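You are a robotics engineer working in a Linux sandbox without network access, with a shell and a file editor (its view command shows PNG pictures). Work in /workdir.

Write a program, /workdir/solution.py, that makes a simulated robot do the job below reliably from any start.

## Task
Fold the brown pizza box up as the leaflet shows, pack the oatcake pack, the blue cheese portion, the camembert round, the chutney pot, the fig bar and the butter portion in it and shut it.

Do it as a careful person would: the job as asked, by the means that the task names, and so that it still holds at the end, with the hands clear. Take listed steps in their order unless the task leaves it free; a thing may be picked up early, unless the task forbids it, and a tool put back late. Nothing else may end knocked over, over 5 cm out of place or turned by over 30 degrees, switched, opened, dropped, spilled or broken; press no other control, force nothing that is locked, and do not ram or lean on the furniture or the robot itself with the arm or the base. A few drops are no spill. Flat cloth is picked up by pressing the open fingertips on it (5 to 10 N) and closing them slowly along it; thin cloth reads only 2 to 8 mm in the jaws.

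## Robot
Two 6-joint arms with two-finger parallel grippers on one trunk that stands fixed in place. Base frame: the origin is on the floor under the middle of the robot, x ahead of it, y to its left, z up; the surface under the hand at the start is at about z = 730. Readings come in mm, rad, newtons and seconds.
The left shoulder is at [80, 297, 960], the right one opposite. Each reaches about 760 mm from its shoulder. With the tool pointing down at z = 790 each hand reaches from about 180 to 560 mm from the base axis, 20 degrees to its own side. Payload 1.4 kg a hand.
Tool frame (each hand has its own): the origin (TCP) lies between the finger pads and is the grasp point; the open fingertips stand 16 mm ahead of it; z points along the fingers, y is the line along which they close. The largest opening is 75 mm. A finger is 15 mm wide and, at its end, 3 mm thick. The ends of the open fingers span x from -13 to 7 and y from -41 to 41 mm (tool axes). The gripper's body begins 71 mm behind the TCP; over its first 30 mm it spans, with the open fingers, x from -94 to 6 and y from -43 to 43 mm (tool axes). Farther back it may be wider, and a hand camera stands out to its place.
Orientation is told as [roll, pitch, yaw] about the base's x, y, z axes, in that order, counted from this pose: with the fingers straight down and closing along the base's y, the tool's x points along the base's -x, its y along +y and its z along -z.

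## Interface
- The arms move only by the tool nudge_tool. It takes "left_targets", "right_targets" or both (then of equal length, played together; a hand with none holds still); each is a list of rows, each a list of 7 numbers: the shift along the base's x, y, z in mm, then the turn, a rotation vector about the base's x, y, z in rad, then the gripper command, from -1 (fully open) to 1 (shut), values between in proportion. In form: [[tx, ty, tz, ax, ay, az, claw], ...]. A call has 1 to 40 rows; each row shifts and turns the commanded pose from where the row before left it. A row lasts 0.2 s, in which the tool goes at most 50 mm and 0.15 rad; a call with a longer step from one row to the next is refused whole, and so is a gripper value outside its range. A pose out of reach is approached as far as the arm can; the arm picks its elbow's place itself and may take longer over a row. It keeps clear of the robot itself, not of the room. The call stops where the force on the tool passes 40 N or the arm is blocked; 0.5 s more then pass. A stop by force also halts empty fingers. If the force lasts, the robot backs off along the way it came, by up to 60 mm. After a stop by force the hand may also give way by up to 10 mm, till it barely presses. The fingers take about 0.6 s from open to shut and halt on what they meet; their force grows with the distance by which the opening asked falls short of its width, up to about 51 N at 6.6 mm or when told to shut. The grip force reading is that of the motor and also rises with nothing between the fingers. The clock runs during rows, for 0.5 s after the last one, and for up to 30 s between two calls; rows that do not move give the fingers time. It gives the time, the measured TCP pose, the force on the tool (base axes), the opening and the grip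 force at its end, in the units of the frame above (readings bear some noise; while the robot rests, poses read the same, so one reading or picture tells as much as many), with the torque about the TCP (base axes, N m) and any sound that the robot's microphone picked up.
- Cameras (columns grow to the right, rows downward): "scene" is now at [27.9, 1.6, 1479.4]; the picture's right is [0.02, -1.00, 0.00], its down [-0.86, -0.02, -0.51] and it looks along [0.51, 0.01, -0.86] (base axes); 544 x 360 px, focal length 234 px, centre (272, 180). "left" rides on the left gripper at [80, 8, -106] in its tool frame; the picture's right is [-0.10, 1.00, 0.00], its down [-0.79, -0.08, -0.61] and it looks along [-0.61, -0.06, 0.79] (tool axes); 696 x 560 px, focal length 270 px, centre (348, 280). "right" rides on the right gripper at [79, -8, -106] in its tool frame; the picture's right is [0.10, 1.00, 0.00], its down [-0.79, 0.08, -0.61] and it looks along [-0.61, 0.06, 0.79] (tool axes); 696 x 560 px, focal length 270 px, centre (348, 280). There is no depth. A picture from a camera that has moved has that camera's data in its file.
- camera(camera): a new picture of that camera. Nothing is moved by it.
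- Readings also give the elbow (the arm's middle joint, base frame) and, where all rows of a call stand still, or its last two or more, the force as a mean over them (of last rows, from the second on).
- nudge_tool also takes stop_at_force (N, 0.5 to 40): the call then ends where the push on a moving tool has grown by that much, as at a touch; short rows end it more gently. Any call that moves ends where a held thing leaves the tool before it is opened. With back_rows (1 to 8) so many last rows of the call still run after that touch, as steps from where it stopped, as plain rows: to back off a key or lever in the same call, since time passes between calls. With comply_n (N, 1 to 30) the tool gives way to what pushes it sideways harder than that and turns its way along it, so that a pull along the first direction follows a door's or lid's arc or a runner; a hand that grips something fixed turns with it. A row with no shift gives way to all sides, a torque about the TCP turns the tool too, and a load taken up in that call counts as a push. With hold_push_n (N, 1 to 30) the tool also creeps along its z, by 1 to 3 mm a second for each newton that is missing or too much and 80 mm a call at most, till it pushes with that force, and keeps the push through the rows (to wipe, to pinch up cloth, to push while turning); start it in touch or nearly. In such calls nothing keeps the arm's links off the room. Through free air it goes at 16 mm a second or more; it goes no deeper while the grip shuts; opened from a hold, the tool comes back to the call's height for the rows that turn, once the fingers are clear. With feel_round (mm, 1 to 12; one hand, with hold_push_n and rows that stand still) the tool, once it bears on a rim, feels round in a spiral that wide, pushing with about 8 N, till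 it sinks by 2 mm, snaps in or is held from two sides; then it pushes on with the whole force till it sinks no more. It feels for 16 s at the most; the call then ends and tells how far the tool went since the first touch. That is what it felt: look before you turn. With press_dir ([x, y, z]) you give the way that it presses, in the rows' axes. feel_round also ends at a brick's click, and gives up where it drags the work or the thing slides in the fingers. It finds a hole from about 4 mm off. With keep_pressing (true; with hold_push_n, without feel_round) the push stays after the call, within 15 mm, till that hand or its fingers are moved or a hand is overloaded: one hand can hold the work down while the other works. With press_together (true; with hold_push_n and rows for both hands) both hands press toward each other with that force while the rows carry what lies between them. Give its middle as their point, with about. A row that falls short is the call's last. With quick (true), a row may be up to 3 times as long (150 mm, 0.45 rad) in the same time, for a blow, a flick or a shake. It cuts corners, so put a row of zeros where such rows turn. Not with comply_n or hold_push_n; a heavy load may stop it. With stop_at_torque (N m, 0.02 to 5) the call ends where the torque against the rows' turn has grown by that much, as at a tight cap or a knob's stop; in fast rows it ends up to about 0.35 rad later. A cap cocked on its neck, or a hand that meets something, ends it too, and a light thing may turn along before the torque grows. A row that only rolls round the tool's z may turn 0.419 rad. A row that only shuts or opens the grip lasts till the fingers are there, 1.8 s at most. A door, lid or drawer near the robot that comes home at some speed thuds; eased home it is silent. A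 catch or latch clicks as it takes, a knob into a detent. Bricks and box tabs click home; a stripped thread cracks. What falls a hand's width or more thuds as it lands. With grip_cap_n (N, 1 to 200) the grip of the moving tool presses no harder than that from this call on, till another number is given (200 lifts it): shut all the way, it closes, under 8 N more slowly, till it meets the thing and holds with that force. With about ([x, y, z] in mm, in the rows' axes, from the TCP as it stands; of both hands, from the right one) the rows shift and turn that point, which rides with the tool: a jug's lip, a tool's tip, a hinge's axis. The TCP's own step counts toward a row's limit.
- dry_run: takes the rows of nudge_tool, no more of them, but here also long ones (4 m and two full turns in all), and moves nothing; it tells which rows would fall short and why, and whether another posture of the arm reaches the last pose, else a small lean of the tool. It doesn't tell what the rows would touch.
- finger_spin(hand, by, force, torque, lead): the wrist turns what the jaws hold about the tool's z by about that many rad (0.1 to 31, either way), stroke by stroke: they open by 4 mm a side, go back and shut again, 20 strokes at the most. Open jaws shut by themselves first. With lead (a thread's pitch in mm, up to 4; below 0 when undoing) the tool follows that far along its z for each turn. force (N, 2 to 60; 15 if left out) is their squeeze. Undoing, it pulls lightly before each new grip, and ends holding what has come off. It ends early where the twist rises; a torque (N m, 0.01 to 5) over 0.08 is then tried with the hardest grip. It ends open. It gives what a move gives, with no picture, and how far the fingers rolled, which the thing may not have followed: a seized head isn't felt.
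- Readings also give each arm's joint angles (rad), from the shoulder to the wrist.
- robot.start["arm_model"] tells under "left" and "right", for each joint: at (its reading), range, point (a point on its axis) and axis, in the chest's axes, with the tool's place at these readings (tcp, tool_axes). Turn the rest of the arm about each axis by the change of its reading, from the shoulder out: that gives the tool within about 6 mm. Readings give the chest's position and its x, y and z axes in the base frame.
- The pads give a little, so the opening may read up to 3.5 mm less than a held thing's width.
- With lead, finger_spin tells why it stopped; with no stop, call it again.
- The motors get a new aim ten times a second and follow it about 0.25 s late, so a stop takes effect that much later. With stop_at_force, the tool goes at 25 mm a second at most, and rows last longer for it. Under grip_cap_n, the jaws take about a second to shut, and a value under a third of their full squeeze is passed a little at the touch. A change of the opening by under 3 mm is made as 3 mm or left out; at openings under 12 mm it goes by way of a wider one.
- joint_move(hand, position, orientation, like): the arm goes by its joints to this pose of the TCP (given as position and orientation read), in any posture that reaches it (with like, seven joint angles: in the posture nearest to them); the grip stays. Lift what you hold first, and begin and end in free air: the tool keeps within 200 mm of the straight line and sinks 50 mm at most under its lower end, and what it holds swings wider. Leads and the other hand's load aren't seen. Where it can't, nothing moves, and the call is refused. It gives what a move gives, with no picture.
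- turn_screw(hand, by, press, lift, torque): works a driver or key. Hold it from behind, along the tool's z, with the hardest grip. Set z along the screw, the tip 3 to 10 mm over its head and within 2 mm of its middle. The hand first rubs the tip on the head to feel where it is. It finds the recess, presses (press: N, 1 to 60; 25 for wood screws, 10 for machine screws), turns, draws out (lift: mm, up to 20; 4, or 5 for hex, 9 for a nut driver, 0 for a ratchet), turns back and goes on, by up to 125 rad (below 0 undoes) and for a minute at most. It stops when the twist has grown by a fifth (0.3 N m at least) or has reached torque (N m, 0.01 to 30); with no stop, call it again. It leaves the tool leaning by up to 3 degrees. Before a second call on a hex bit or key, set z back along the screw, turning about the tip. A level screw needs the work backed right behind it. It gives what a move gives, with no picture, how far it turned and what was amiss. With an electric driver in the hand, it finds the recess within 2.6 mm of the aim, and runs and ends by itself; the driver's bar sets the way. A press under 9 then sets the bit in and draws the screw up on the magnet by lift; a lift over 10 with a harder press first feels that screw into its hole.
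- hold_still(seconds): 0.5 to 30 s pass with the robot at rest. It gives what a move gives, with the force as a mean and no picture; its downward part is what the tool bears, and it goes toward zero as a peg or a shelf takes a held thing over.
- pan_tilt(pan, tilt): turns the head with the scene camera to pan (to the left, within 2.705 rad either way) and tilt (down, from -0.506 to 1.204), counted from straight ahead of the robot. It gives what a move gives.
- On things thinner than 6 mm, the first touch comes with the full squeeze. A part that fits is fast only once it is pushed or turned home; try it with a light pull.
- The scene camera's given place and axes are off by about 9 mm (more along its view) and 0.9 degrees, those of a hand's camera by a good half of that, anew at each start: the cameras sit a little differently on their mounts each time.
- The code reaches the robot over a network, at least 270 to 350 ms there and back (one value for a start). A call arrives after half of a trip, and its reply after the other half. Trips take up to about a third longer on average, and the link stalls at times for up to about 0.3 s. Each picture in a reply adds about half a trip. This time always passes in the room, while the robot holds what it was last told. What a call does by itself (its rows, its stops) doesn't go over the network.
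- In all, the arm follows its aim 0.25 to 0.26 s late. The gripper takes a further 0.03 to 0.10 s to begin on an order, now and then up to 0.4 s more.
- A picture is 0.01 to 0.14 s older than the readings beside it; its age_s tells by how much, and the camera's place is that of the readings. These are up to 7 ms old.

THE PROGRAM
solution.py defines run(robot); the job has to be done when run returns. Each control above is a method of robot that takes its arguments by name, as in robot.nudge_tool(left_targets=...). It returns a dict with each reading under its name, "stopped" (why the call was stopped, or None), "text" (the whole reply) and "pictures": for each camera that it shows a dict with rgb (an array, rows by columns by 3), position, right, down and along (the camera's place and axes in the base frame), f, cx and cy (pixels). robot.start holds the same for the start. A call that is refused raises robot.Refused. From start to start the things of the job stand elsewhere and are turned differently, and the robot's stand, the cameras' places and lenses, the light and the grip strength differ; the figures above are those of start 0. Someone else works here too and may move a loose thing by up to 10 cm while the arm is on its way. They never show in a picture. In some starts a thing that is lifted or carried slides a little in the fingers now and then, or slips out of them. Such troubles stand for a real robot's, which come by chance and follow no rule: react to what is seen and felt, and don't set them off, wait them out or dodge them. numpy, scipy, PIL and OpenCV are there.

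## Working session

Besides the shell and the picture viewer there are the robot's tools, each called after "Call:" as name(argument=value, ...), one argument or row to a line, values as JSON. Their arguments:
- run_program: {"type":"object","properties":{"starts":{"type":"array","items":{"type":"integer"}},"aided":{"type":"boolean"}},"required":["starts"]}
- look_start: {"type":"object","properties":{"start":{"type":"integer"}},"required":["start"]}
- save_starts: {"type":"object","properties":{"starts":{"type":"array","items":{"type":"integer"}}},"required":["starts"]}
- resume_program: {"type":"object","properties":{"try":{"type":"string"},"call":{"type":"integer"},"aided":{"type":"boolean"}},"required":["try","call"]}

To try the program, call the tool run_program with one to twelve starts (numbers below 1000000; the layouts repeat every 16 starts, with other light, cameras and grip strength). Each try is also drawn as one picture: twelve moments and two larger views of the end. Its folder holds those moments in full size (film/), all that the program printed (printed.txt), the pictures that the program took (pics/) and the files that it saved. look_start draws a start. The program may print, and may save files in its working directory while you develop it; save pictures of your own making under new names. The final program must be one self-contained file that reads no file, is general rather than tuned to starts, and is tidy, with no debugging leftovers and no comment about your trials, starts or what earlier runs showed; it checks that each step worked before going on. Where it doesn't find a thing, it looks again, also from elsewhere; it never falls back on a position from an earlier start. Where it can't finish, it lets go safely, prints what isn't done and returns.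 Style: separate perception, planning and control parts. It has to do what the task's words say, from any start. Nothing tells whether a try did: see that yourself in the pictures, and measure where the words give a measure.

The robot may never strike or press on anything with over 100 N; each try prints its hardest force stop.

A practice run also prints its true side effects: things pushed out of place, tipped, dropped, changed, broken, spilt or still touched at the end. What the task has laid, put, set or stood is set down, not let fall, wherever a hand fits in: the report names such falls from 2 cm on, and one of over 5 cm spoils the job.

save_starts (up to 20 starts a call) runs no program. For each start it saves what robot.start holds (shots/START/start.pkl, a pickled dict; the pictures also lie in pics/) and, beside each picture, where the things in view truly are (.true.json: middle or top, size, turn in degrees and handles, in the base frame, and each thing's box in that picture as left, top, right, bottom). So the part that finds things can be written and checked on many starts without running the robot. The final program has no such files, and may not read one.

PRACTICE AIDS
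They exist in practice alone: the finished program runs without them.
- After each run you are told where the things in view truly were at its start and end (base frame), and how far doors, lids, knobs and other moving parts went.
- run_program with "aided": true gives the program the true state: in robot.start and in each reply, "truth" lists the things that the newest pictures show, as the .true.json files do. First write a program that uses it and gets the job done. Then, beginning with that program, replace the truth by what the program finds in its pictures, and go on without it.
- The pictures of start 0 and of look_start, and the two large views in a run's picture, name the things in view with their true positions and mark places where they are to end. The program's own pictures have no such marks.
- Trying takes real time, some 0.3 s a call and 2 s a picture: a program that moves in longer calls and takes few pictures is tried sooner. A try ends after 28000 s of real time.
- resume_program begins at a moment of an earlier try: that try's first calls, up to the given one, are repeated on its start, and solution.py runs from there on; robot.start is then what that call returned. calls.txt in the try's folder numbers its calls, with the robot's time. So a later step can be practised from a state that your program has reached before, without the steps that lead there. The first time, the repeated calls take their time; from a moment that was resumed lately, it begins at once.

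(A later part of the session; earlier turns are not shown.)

```bash
cd /workdir; cat dev.py; cat mb.sh mk.sh fk.sh lg.sh sm.sh; cat x1.py; cat fake2.py
```

```text
# ------------------------------------------------------------------ development harness (not part of the program)
import os, pickle, time, functools, traceback
TN={'right side':'near side','left side':'far side','right front ear':'near front ear','left front ear':'far front ear','right back ear':'near back ear','left back ear':'far back ear','front wall':'front','wall top':'rim','inner wall':'inner','back wall':'back','lid':'lid','lid flap':'flap','right lid wing':'near wing','left lid wing':'far wing'}
SH={n:''.join(w[0] for w in n.split()).upper() if ' ' in n else n for n in NAMES}
ints=lambda v:' '.join(f'{x:.0f}' for x in v)
class Dev:
    def __init__(s,robot):
        s.robot=robot; s.start=robot.start; s.Refused=robot.Refused; s.n=0; s.t=0; s.A={n:0. for n in NAMES}; s.shown=dict(s.A); s.box=None; s.live=set(); s.tilt=0; s.T={}; s.f=open('log.txt','w'); s.shots=[]; s.points={}; s.bench=None; s.note(robot.start); s.fits=[]
    def log(s,*a): print(*a,file=s.f,flush=True)
    def note(s,r):
        s.t=r.get('time_s',s.t)
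        if r.get('truth'): s.live={TN.get(t['name'].replace('brown pizza box ','')) for t in r['truth']}
        for t in r.get('truth') or []:
            n=t['name'].replace('brown pizza box ',''); s.T[t['name']]=t
            if n in TN: s.A[TN[n]]=t['now']
            if t['name']=='brown pizza box': s.box=np.r_[t['centre'][:2],t['yaw']%360-180]; s.tilt=t['tilt']
    def truth(s):
        if s.box is None: return ''
        ch=[n for n in NAMES if abs(s.A[n]-s.shown[n])>1.9]; s.shown.update({n:s.A[n] for n in ch})
        return '| '+' '.join(f'{SH[n]}={s.A[n]:.0f}' for n in ch)+f' [{ints(s.box)}{" t%d"%s.tilt if s.tilt else ""}]'
    def __getattr__(s,k):
        def call(**kw):
            s.n+=1
            try: r=getattr(s.robot,k)(**kw)
            except s.Refused as e: s.log('  REFUSED',k,e); raise
            s.note(r); s.last=(k,kw)
            if r.get('stopped'): s.log('  STOP',s.n,r['stopped'][:130])
            for key,v in r.items():
                if key not in('stopped','text','time_s','chest position','chest axes','head pan, tilt','truth','pictures','arm_model','taken') and not key.startswith(('left_','right_')) and 'joints allow' not in key and not key.startswith('stop'): s.log('  EXTRA',s.n,key,str(v)[:110])
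            return r
        return call
def felt(h):
    p,R,P,A=h.arm.chain(h.q); J=cross(A,h.tip(h.aim.finger)[0]-P)/1000; w=1/(FRICTION*STIFFNESS)
    return np.linalg.lstsq(J*w[:,None],STIFFNESS*(h.aim.plain+h.aim.lead*.5-h.read_joints)*w,rcond=None)[0]
def wrap(cls,name,before=None,after=None):
    f=getattr(cls,name)
    @functools.wraps(f)
    def g(self,*a,**k):
        if before: before(self,*a,**k)
        try: r=f(self,*a,**k)
        except Interrupted as e:
            if not hasattr(e,'said'): e.said=1; D.log('  INTERRUPTED',name,str(e)[:60],[f'{t.name}:{t.lineno}' for t in traceback.extract_tb(e.__traceback__) if t.name!='g'][-4:])
            raise
        if after: after(self,r,*a,**k)
        return r
    setattr(cls,name,g)
def on_take(b,r,reply):
    k,kw=D.last; F=D.bench.frame; out=[]
    for h in b.hands:
        if h.name+'_targets' in kw or k=='hold_still' and h.aim.squeeze:
            (t,R),(g,Rg)=h.tip(h.aim.finger),h.aimed_tip(h.aim.finger)
            out.append(f"{h.name[0].upper()}({ints(F.local(t))}) e({ints((t-g)@F.R)}) r({ints(deg(turn_between(Rg,R))@F.R)}) f({ints(felt(h)@F.R)}) w{h.width:.0f} g{h.grip:.0f}")
    D.log(f'  {D.n} {D.t:.0f}s',*out,D.truth())
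def on_shoot(b,shot,hand,*a):
    B=D.bench.belief; d={k:v for k,v in shot.__dict__.items() if k in('name','joints','mount','mount_axes','width','other_spheres')}
    d.update(n=D.n,pic={k:v for k,v in shot.picture.items() if k!='rgb'},mean=B.mean.copy(),cov=B.cov.astype('f4'),doubts=dict(D.bench.doubts),box=D.box,A=dict(D.A),read=hand.read_joints,foods={f.name:D.T.get(f.name) for f in D.bench.foods}); D.shots.append(d)
def on_accept(B,ok,score,mean,cov,found):
    e='' if D.box is None else f'err({ints(mean[B.PLACE]-D.box)}) '+' '.join(f'{SH[n]}{a-D.A[n]:+.0f}' for n,a in zip(NAMES,mean[B.ANGLES]) if abs(a-D.A[n])>3.5 and n in D.live and n not in riders(D.bench.doubts))
    D.shots[-1].update(after=mean.copy(),ok=ok,score=score,found=found)
    D.log(f'  {D.n} look{len(D.shots)-1} {D.shots[-1]["name"][0]} {"ok" if ok else "REJECT"} {found:.2f}/{score:.0f} ({ints(mean[B.PLACE])})',e,D.truth())
def on_seek(f,r,shot,camera,spots):
    t=D.T.get(f.name); e='' if t is None or r[0] is None else ints(np.r_[r[0][:2]-t['centre'][:2],0 if f.round else (r[0][2]-t['yaw'])%180-90])
    D.log(f'    {f.name[:7]} {r[1]:.2f} at({"" if r[0] is None else ints(r[0])}) err({e})')
def snapshot():
    b=D.bench; keep=lambda o,skip:{k:v for k,v in o.__dict__.items() if k not in skip}
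    return pickle.dumps(dict(belief=(b.belief.mean,b.belief.cov),checks=b.belief.mount_checks,hands=[keep(h,('arm','nominal')) for h in b.body.hands],foods=[(f.place,f.floor) for f in b.foods],site=b.site and b.site.__dict__,bench=keep(b,('body','left','right','belief','foods','site','persist')),
        folder=keep(D.folder,('bench','body','belief','left','right')),packed=[f.name for f in D.packer.packed],dev=(D.A,D.box,D.T)))
def restore(S):
    b=D.bench; S=pickle.loads(S); b.belief.mean,b.belief.cov=S['belief']; b.belief.mount_checks=S.get('checks',b.belief.mount_checks); b.__dict__.update(S['bench']); D.folder.__dict__.update(S['folder']); D.A,D.box,D.T=S['dev']
    for h,d in zip(b.body.hands,S['hands']): h.__dict__.update(d)
    b.calibrate()
    for f,(p,z) in zip(b.foods,S['foods']): f.place,f.floor=p,z
    D.packer.packed=[f for f in b.foods if f.name in S['packed']]
    if S['site']: b.site=Site(*S['site']['args']); b.site.args=S['site']['args']
def dev_run(robot,only=None,limit=1100,once=None,resume=None,patch=None,go_on=(),tries={}):
    global D
    D=Dev(robot); bench=D.bench=Bench(D); folder=D.folder=Folder(bench); packer=D.packer=Packer(bench); steps=job(bench,folder,packer)
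    wrap(Body,'take',after=on_take); wrap(Body,'shoot',after=on_shoot); wrap(Belief,'accept',after=on_accept); wrap(Food,'seek',after=on_seek)
    wrap(Site,'__init__',after=lambda s,r,*a:(setattr(s,'args',a),D.log(' site',ints(a))))
    fmt=lambda a:getattr(a,'name',None) or (f'{a.food.name[:7]} {a.hand.name} L{a.lengthwise:d} p{a.pitch}' if isinstance(a,Grasp) else f'({ints(a)})' if isinstance(a,(np.ndarray,tuple)) else f'{a:.0f}' if isinstance(a,float) else str(a) if isinstance(a,(str,int)) else '')
    for cls,names in((Folder,'lift roll_up bend_over pin turn_ear sweep seat_tabs hold_front'),(Bench,'drag carry grip_side search free_hands'),(Packer,'take stow take_stock'),(Body,'withdraw regain')):
        for n in names.split(): wrap(cls,n,before=lambda s,*a,n=n,**k:D.log(' >',n,*map(fmt,a if n!='sweep' else ())))
    wrap(Folder,'measure',after=lambda s,r,n:D.log(f' = {n} {r:.0f} (true {D.A[n]:.0f}) over {s.overfolds[n]:d}'))
    if patch: patch(D)
    def staged(name,step):
        def g(self=None):
            if not any(h.rows for h in bench.body.hands): D.points[D.n]=(name,snapshot())
            if D.t>limit: raise TimeoutError
            D.log(f'# {name} n={D.n} t={D.t:.0f} cpu={time.process_time():.0f}')
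            try: return step()
            except Interrupted as e:
                if not hasattr(e,'said'): D.log('  INTERRUPTED',str(e)[:60],[f'{t.name}:{t.lineno}' for t in traceback.extract_tb(e.__traceback__) if t.name!='g'][-4:])
                raise
        g.title=name; return g
    if resume:
        D.n=resume[1]; D.points={k:v for k,v in pickle.load(open(f'/workdir/runs/{resume[0]}/points.pkl','rb')).items() if k<=D.n}; name,S=D.points[D.n]; restore(S)
        steps=steps[[s[0] for s in steps].index(name):]
    if once: steps=[(n,f,1 if any(w in n for w in once) else k) for n,f,k in steps]
    steps=[(n,f,([v for w,v in tries.items() if w in n]+[k])[0]) for n,f,k in steps]
    if go_on:
        per=bench.persist
        def persist(step,k):
            ok=per(step,k)
            if not ok: D.log('  FAILED',getattr(step,'title',''))
            if not ok and any(w in getattr(step,'title','') for w in go_on): return per(bench.stand_clear,2)
            return ok
        bench.persist=persist
    if only: steps=[s for s in steps if any(w in s[0] for w in only)]
    try: work(bench,[(n,staged(n,f),k) for n,f,k in steps])
    except Exception: D.log(traceback.format_exc()); print(traceback.format_exc()[-400:])
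    finally:
        D.log(f'# END n={D.n} t={D.t:.0f}',' '.join(f'{SH[n]}={a:.0f}' for n,a in D.A.items())); pickle.dump(D.shots,open('shots.pkl','wb')); pickle.dump(D.points,open('points.pkl','wb'))
def this_start():
    import re; m=re.search(r'start(\d+)',os.getcwd()); return int(m.group(1)) if m else 0
#!/bin/bash
# mb.sh : dev build that runs batch() of x1.py
cd /workdir; (cat src/*.py dev.py x1.py; echo "def run(robot): batch(robot)") > solution.py
#!/bin/bash
# mk.sh 'args of dev_run' [extra files]  |  mk.sh final
cd /workdir
if [ "$1" == final ]; then cat src/*.py > solution.py; else (cat src/*.py dev.py $2; printf "def run(robot): dev_run(robot,$1)\n") > solution.py; fi
#!/bin/bash
cd /workdir; echo "$@" | tr ' ' '\n' | xargs -P2 -I{} sh -c 'OMP_NUM_THREADS=1 python3 fake2.py {} >/tmp/fk{}.out 2>&1'
for i in "$@"; do echo "== $i $(tail -c 200 /tmp/fk$i.out | tr '\n' ' ') $(tail -1 /tmp/fake/start$i/log.txt | cut -c1-24)"; awk '/^#/{s=$0} /^ >/{o=$0} /!!|INTERR/{k=s o $1 $2; sub(/ n=.*cpu=[0-9]*/,"",k); if(!(k in seen)){seen[k]=1; t=s; sub(/ n=.*/,"",t); print t,o,$0}}' /tmp/fake/start$i/log.txt | cut -c1-190 | head -${N:-8}; done
#!/bin/bash
# lg.sh RUN_startK 'step words' [max lines] : log of a step
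awk -v w="$2" '/^#/{on=index($0,w)>0} on&&!/taken/' /workdir/runs/$1/log.txt | sed 's/ r([-0-9 ]*)//g; s/-0\b/0/g; s/  */ /g' | cut -c1-${W:-150} | head -${3:-40}
#!/bin/bash
# sm.sh RUN_startK : condensed story
awk '/^#/{s=$0; sub(/ n=.*/,"",s); if(s!=p){printf "\n%s @%s:",s,$(NF-2); p=s}} /^ =/{printf " =%s/%s",$(NF-4),$(NF-2)} /^ >/{if($2!~/free_hands|regain|withdraw|sweep/)printf " %s",$2} /STOP/{printf " [STOP%s %s]",$2,substr($0,index($0,"):")+3,22)} /REJECT/{printf " [REJ%s %s]",$1,$5} /INTERRUPTED/&&!/stopped/{printf " [INT %s]",substr($0,15,70)} /EXTRA/&&!/taken/{printf " [%s]",substr($0,9,60)} /Error/{print}' /workdir/runs/$1/log.txt | sed 's/)//g' | cut -c1-${W:-600}
def batch(robot):
    dev_run(robot,limit=1450,tries={'roll':3,'shut':2,'raise':4})
"""kinematic stand-in: happy path of the plan, flags unreachable poses, near collisions"""
import sys,os,pickle,numpy as np
sys.path.insert(0,'/workdir'); from lay import truth
G={}; exec(compile(open('/workdir/solution.py').read(),'solution.py','exec'),G); globals().update({k:v for k,v in G.items() if not k.startswith('__')})
EDGE={i:342 for i in(0,2,4,6,7,12,14,15,8)}
AIM={}; KEEP=[]; CUR=dict(left=None,right=None); _add=Hand.add_row
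def add_row(h,q,lead=1.0): _add(h,q,lead); AIM[id(h.rows[-1])]=q; KEEP.append(h.rows[-1])
Hand.add_row=add_row
class Fake:
    class Refused(Exception): pass
    def __init__(s,i):
        s.start=pickle.load(open(f'/workdir/shots/{i}/start.pkl','rb')); s.r={k:v for k,v in s.start.items() if k!='pictures'}; s.A={h:Arm(s.start,h) for h in('left','right')}
        s.p={h:np.array(s.r[h+'_position']) for h in s.A}; s.R={h:Rotation.from_euler('xyz',s.r[h+'_orientation']).as_matrix()@DOWN_POSE for h in s.A}; s.q={h:np.array(s.r[h+'_joint angles'])[JOINTS] for h in s.A}; s.t=0; s.said=set()
    def flag(s,k,*a):
        if (k,G['D'].n) not in s.said: s.said.add((k,G['D'].n)); G['D'].log('  !!',k,G['D'].n,*a)
    def nudge_tool(s,left_targets=None,right_targets=None,**kw):
        R={h:r for h,r in(('left',left_targets),('right',right_targets)) if r}; n=len(next(iter(R.values()))); assert 1<=n<=40 and all(len(r)==n for r in R.values()); H={h.name:h for h in G['D'].bench.body.hands}
        for k in range(n):
            for h,rows in R.items():
                r=rows[k]; assert norm(r[:3])<=50 and norm(r[3:6])<=.15 and abs(r[6])<=1
                s.p[h]=s.p[h]+r[:3]; s.R[h]=spin(r[3:6])@s.R[h]; s.q[h],e=s.A[h].follow(s.p[h],s.R[h],s.q[h]); s.r[h+'_gripper_width']=(1-r[6])*37.5
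                if e>4: s.flag('SHORT',h,round(e))
                S=s.A[h].spheres(s.q[h],40)[12:]; g=(np.hypot(np.maximum(S[:,0]-135,0),np.maximum(abs(S[:,2]-845)-45,0))-S[:,3]).min()
                if g<16: s.flag('PLATE',h,round(g))
            for h in R: CUR[h]=AIM.get(id(R[h][k]),CUR[h])
            g=clearance(*[H[h].arm.spheres(CUR[h],s.r[h+'_gripper_width']) for h in s.A]) if all(v is not None for v in CUR.values()) else 99
            if g<12: s.flag('ARMGAP',round(g))
        for h in R:
            p,Rr=s.A[h].pose(H[h].aim.plain-H[h].aim.torque/STIFFNESS)
            s.r[h+'_position']=list(p); s.r[h+'_orientation']=list(Rotation.from_matrix(Rr@DOWN_POSE).as_euler('xyz')); s.r[h+'_joint angles']=list(np.insert(s.q[h],2,0))
            if H[h].aim.squeeze: s.r[h+'_gripper_width']=H[h].aim.width
        s.t+=n*.2+.85; s.r['time_s']=s.t
        return dict(s.r,stopped=None,**({'heard':'click, click'} if kw.get('grip_cap_n')==12 else {}))
    def hold_still(s,seconds): s.t+=seconds+.3; s.r['time_s']=s.t; return dict(s.r,stopped=None)
    def joint_move(s,**k): return s.hold_still(1)
    def camera(s,camera): s.t+=.5; return dict(pictures=s.start['pictures'])
i=int(sys.argv[1]); T=truth(i); b=T['brown pizza box']
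def find(B,*a):
    if not G['D'].bench.located: B.reset(B.PLACE,[*b['centre'][:2],b['yaw']%360-180],(2,2,1))
    return True
def track(B,shot,unknown=None,doubtful=()):
    if unknown and 'inner' in unknown: B.set_angle('inner',B.angle('inner'),1)
    if unknown and 'lid' in unknown: B.set_angle('lid',max(B.angle('lid'),81),1)
    return True
def seek(f,shot,camera,spots):
    p=f.place if f in G['D'].packer.packed else np.r_[T[f.name]['centre'][:2],T[f.name]['yaw']+90]
    return p,float(norm(spots-p[:2],axis=1).min()<8)
Belief.find,Belief.track,Food.seek=find,track,seek; Shot.mask_robot=lambda *a:0; G['table_edge']=lambda v:EDGE.get(i,242)
os.makedirs(f'/tmp/fake/start{i}',exist_ok=True); os.chdir(f'/tmp/fake/start{i}'); G['run'](Fake(i))
```

```bash
cd /workdir; cp -r src /tmp/src_061; W=170 ./lg.sh 061_start68 "shut" 40; W=170 ./lg.sh 061_start65 "roll the front" 70
```

```text
# shut the lid n=382 t=1019 cpu=34
 > hold_front
 383 1023s L(-5 99 70) e(0 4 -8) f(0 0 2) w45 g0 | [452 -94 -1]
 384 look73 l ok 0.80/64 (447 -94 -1) err(-5 0 0) | [452 -94 -1]
 385 1028s L(-4 96 26) e(1 1 0) f(0 0 -11) w9 g50 | [452 -91 -1]
 386 1034s L(-4 96 27) e(1 1 1) f(0 -2 -11) w9 g50 R(-22 -113 93) e(-12 7 -5) f(2 2 -1) w0 g37 | back=80 lid=4 NBE=89 [452 -90 -1]
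 387 1037s R(-17 -76 79) e(-7 -4 -12) f(-1 3 -5) w0 g37 | back=90 lid=38 [452 -90 -1]
 388 1041s L(0 87 55) e(0 3 -1) f(0 -1 0) w0 g38 | back=88 lid=26 [450 -75 -2]
 389 1043s L(2 85 55) e(2 1 -1) f(0 0 1) w0 g38 | [450 -75 -2]
 390 1046s R(-22 -60 66) e(-12 -4 -10) f(1 4 -11) w0 g37 | back=90 lid=49 flap=87 [451 -71 -2]
 391 1047s L(3 84 56) e(3 0 0) f(0 -2 0) w0 g38 R(-20 -53 66) e(-10 -5 1) f(4 8 -21) w0 g36 | flap=96 [452 -64 -2]
 392 look74 l ok 0.78/82 (447 -66 -2) err(-5 -2 0) NBE-6 | [452 -64 -2]
 393 1050s L(5 46 62) e(5 -11 6) f(-1 -3 0) w0 g38 R(-19 -81 68) e(-10 -4 2) f(4 10 -20) w0 g36 | lid=45 flap=104 [453 -62 -1]
 394 look75 l ok 0.79/61 (448 -64 -1) err(-5 -2 0) NBE-6 | [453 -62 -1]
 395 1052s L(-1 26 70) e(-1 -28 13) f(-1 -2 1) w0 g37 R(-18 -72 69) e(-8 6 4) f(2 7 -15) w0 g37 | lid=39 flap=133 [450 -47 2]
 396 look76 l ok 0.77/85 (447 -45 2) err(-3 2 0) NBE-6 | [450 -47 2]
 397 1055s L(10 123 95) e(2 1 -5) f(-1 1 1) w0 g38 | lid=64 flap=86 FBE=90 [450 -46 1]
 398 1058s R(-22 -84 56) e(-8 9 1) f(2 0 -21) w0 g36 | back=86 lid=81 flap=81 [450 -46 1]
 399 1064s | [450 -46 1]
 400 1067s L(-31 150 90) e(-1 0 0) f(0 0 0) w60 g0 R(-15 -95 132) e(-1 -2 -3) f(-1 0 2) w0 g36 | lid=53 [452 -44 2]
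 401 look77 l ok 0.89/26 (448 -47 1) err(-4 -3 -1) | [452 -44 2]
# shut the lid n=401 t=1067 cpu=35
 402 1072s R(-194 -509 199) e(-4 -1 -1) f(0 0 2) w0 g37 | [452 -44 2]
 > hold_front
 403 1076s L(-6 95 77) e(-1 0 -1) f(0 0 -1) w45 g0 | [452 -44 2]
 404 look78 l ok 0.59/26 (448 -45 2) err(-4 -1 0) | [452 -44 2]
 405 1082s L(-4 95 27) e(1 0 1) f(0 0 -12) w9 g50 | NBE=87 [452 -45 2]
 406 1087s L(-5 93 28) e(0 -2 2) f(0 -1 -11) w9 g50 R(-22 -112 94) e(-12 8 -4) f(1 1 0) w0 g36 | back=58 lid=50 [452 -45 2]
 407 1090s R(-21 -69 84) e(-11 4 -7) f(0 2 -5) w0 g36 | back=80 lid=60 NBE=89 [452 -45 2]
 408 1094s L(1 86 55) e(1 2 -1) f(0 -1 0) w0 g38 | [451 -37 2]
 409 1097s R(-24 -56 65) e(-14 0 -11) f(0 2 -8) w0 g37 | back=89 lid=71 flap=94 [450 -38 2]
 410 1099s L(2 88 52) e(2 4 -4) f(0 -3 2) w0 g39 R(-23 -54 65) e(-13 -6 -1) f(3 7 -18) w0 g37 | lid=69 flap=97 [450 -37 2]
 411 look79 l ok 0.72/40 (445 -39 2) err(-5 -2 0) NBE-6 | [450 -37 2]
 412 1102s L(4 165 95) e(2 1 -5) f(-1 1 1) w0 g39 | lid=92 [448 -27 3]
 413 1104s R(-22 -51 50) e(-15 1 -5) f(2 1 -20) w0 g37 | [448 -27 3]
 414 1110s | [448 -27 3]
 415 1114s L(-32 150 90) e(-2 0 0) f(0 0 1) w60 g0 R(-9 -52 131) e(-1 -1 -3) f(-1 -1 3) w0 g37 | flap=87 [449 -27 3]
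 416 look80 l REJECT 0.45/1 (446 -29 4) err(-3 -2 1) NBE-5 | [449 -27 3]
 > search
 417 1118s L(-135 416 199) e(-3 2 -1) f(1 0 4) w60 g0 | [449 -27 3]
# roll the front wall n=154 t=454 cpu=13
 155 461s R(-30 -19 80) e(0 1 -2) f(0 0 1) w59 g0 | [421 -342 0]
 156 look30 r ok 0.79/68 (416 -341 0) err(-5 1 0) FFE-4 | [421 -342 0]
 > grip_side far side -10 6
 157 466s R(94 -10 28) e(0 0 5) f(1 0 -1) w3 g60 | FS=92 [421 -342 1 t1]
 158 468s R(98 -10 73) e(4 0 -3) f(-1 1 3) w30 g0 | FS=87 [421 -342 1]
 159 470s R(-29 -18 82) e(1 2 0) f(0 -1 -3) w60 g0 | [421 -342 1]
 160 look31 r ok 0.77/67 (415 -343 0) err(-6 -1 -1) FFE-4 | [421 -342 1]
 > grip_side near side -45 0 22
 161 475s R(-96 -44 23) e(-2 1 0) f(0 0 0) w2 g60 | NS=90 [419 -343 0]
 162 478s L(-4 223 73) e(1 -2 1) f(0 -1 0) w0 g46 R(-94 -45 22) e(0 0 -1) f(-1 3 -17) w2 g60 | [406 -289 0]
 163 look32 r ok 0.75/30 (400 -289 0) err(-6 0 0) inner-4 | [406 -289 0]
 164 look33 l ok 0.75/94 (400 -290 0) err(-6 -1 0) inner-4 | [406 -289 0]
 > sweep
 165 483s L(-2 174 11) e(3 4 3) f(0 -5 -3) w0 g46 | front=5 rim=10 inner=29 [406 -289 0]
 166 485s L(2 145 34) e(7 2 12) f(0 -6 1) w0 g46 | front=38 inner=21 [407 -290 0]
 167 486s L(-1 114 61) e(4 -12 25) f(0 -4 0) w0 g46 | front=74 rim=8 [407 -290 0]
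 168 488s L(-2 95 61) e(3 -7 21) f(0 -6 -4) w0 g46 | front=91 rim=12 inner=23 [407 -290 0]
 169 489s R(-93 -46 25) e(1 0 0) f(0 5 -1) w2 g60 | [407 -290 0]
 170 492s L(0 90 62) e(5 -12 22) f(0 -3 -4) w0 g47 R(-96 -49 24) e(-3 -3 -1) f(-1 3 -18) w2 g60 | [404 -201 -2]
 171 look34 r ok 0.82/27 (398 -201 -2) err(-6 0 0) FFE-5 | [404 -201 -2]
 > sweep
 172 494s L(-2 90 77) e(3 -10 19) f(-1 -2 -1) w24 g0 | rim=8 [404 -201 -2]
 173 495s L(-3 82 84) e(2 -10 16) f(0 -3 -1) w42 g0 | inner=26 [404 -201 -2]
 174 497s L(-4 75 85) e(1 -5 13) f(0 -5 -2) w50 g2 | rim=12 inner=30 [404 -201 -2]
 175 498s L(-3 72 74) e(2 0 8) f(1 -7 -3) w54 g3 | rim=17 inner=40 [404 -201 -2]
 176 500s L(-1 87 67) e(4 -2 4) f(-1 -2 -3) w24 g1 | rim=14 inner=32 NFE=94 FFE=94 [404 -204 -3]
 177 501s L(0 83 63) e(5 -3 8) f(1 -8 -14) w24 g6 | rim=19 inner=41 NFE=96 FFE=96 [404 -204 -3]
 178 503s L(0 81 54) e(5 -3 7) f(0 -8 -18) w23 g10 | rim=48 inner=53 [404 -204 -3]
 179 505s L(-1 78 34) e(4 -3 -4) f(-1 -2 -14) w22 g7 | rim=98 NFE=92 FFE=90 [404 -204 -3]
 180 507s L(-2 74 19) e(3 -4 -3) f(-2 1 -2) w22 g7 | inner=59 [404 -204 -3]
 > seat_tabs
 181 508s L(-2 75 19) e(3 -3 -3) f(-1 0 -7) w22 g7 | [404 -204 -3]
 182 509s L(-2 74 19) e(3 -4 -3) f(-1 -1 -11) w22 g7 | NFE=90 [404 -204 -3]
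 183 510s L(-2 74 18) e(3 -4 -4) f(-1 -1 -14) w23 g9 | [404 -204 -3]
 184 513s L(-2 92 16) e(3 -4 4) f(-1 0 1) w10 g53 | rim=70 inner=108 [404 -204 -3]
 185 516s L(-2 91 3) e(3 -5 -3) f(0 -1 -19) w11 g10 | [404 -203 -3]
 186 519s L(-8 84 7) e(-3 8 -8) f(0 1 2) w40 g0 | [404 -203 -3]
 187 520s L(-5 77 19) e(0 1 4) f(0 0 3) w40 g0 | [404 -203 -3]
 188 522s L(-8 84 13) e(-3 8 -2) f(1 0 -3) w40 g0 | [404 -203 -3]
 189 525s L(-13 96 11) e(-8 0 -1) f(1 -2 -4) w9 g60 | rim=72 [403 -199 -2]
 EXTRA 190 heard click, click
 190 528s L(-11 96 3) e(-6 0 -3) f(1 -1 -25) w9 g16 | rim=82 inner=99 [402 -199 -2]
 191 531s L(-7 97 71) e(-2 1 -5) f(0 0 1) w36 g0 | [402 -199 -2]
 192 536s L(-118 572 198) e(-1 5 -2) f(0 -1 3) w36 g0 | [402 -199 -2]
 193 539s R(-86 -42 78) e(4 -1 2) f(-1 0 1) w40 g0 | [420 -189 1]
```

```bash
cd /workdir; cat rp.py
```

```text
"""replay logged shots: from rp import *; S=shots('052_start12'); B,sh,d=load(run,k)"""
import pickle,glob,numpy as np,cv2,os
exec(''.join(open(f).read() for f in sorted(glob.glob('/workdir/src/*.py'))))
from functools import lru_cache
START=pickle.load(open('/workdir/shots/3/start.pkl','rb')); ARMS={h:Arm(START,h) for h in('left','right')}
@lru_cache(None)
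def shots(run): return pickle.load(open(f'/workdir/runs/{run}/shots.pkl','rb'))
def picfile(run,k):
    d=shots(run)[k]; fs=sorted(glob.glob(f'/workdir/runs/{run}/pics/*.png')); fs=[f for f in fs if not os.path.basename(f).startswith('000')]
    return fs[k+len(fs)-len(shots(run))]
def load(run,k):
    d=shots(run)[k]; pic=dict(d['pic'],rgb=cv2.imread(picfile(run,k))[...,::-1].copy())
    sh=Shot(pic,d['name'],ARMS[d['name']],d['read'],d['joints'],d['width'],d['other_spheres']); sh.mount,sh.mount_axes=d['mount'],d['mount_axes']
    B=Belief(ARMS); B.mean,B.cov=d['mean'].copy(),d['cov'].astype(float); B.cov=(B.cov+B.cov.T)/2+1e-9*np.eye(len(B.cov)); sh.mask_robot(*B.camera(sh)[:2]); return B,sh,d
def overlay(B,sh,mean,im=None,col=(255,0,0),ignore=()):
    im=sh.rgb.copy() if im is None else im; e=Edges(B.camera(sh,mean)[0],mean[B.PLACE],mean[B.ANGLES],ignore)
    for u,v in e.pixels:
        if abs(u)<2000 and abs(v)<2000: cv2.circle(im,(int(round(u)),int(round(v))),1,col,-1)
    return im
def sheet(ims,name,cols=2,scale=1,flip=True):
    ims=[cv2.resize(i[::-1,::-1] if flip else i,None,fx=scale,fy=scale,interpolation=cv2.INTER_AREA) for i in ims]; ims+=[0*ims[0]]*(-len(ims)%cols)
    cv2.imwrite(name,np.vstack([np.hstack(ims[i:i+cols]) for i in range(0,len(ims),cols)])[...,::-1])
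```

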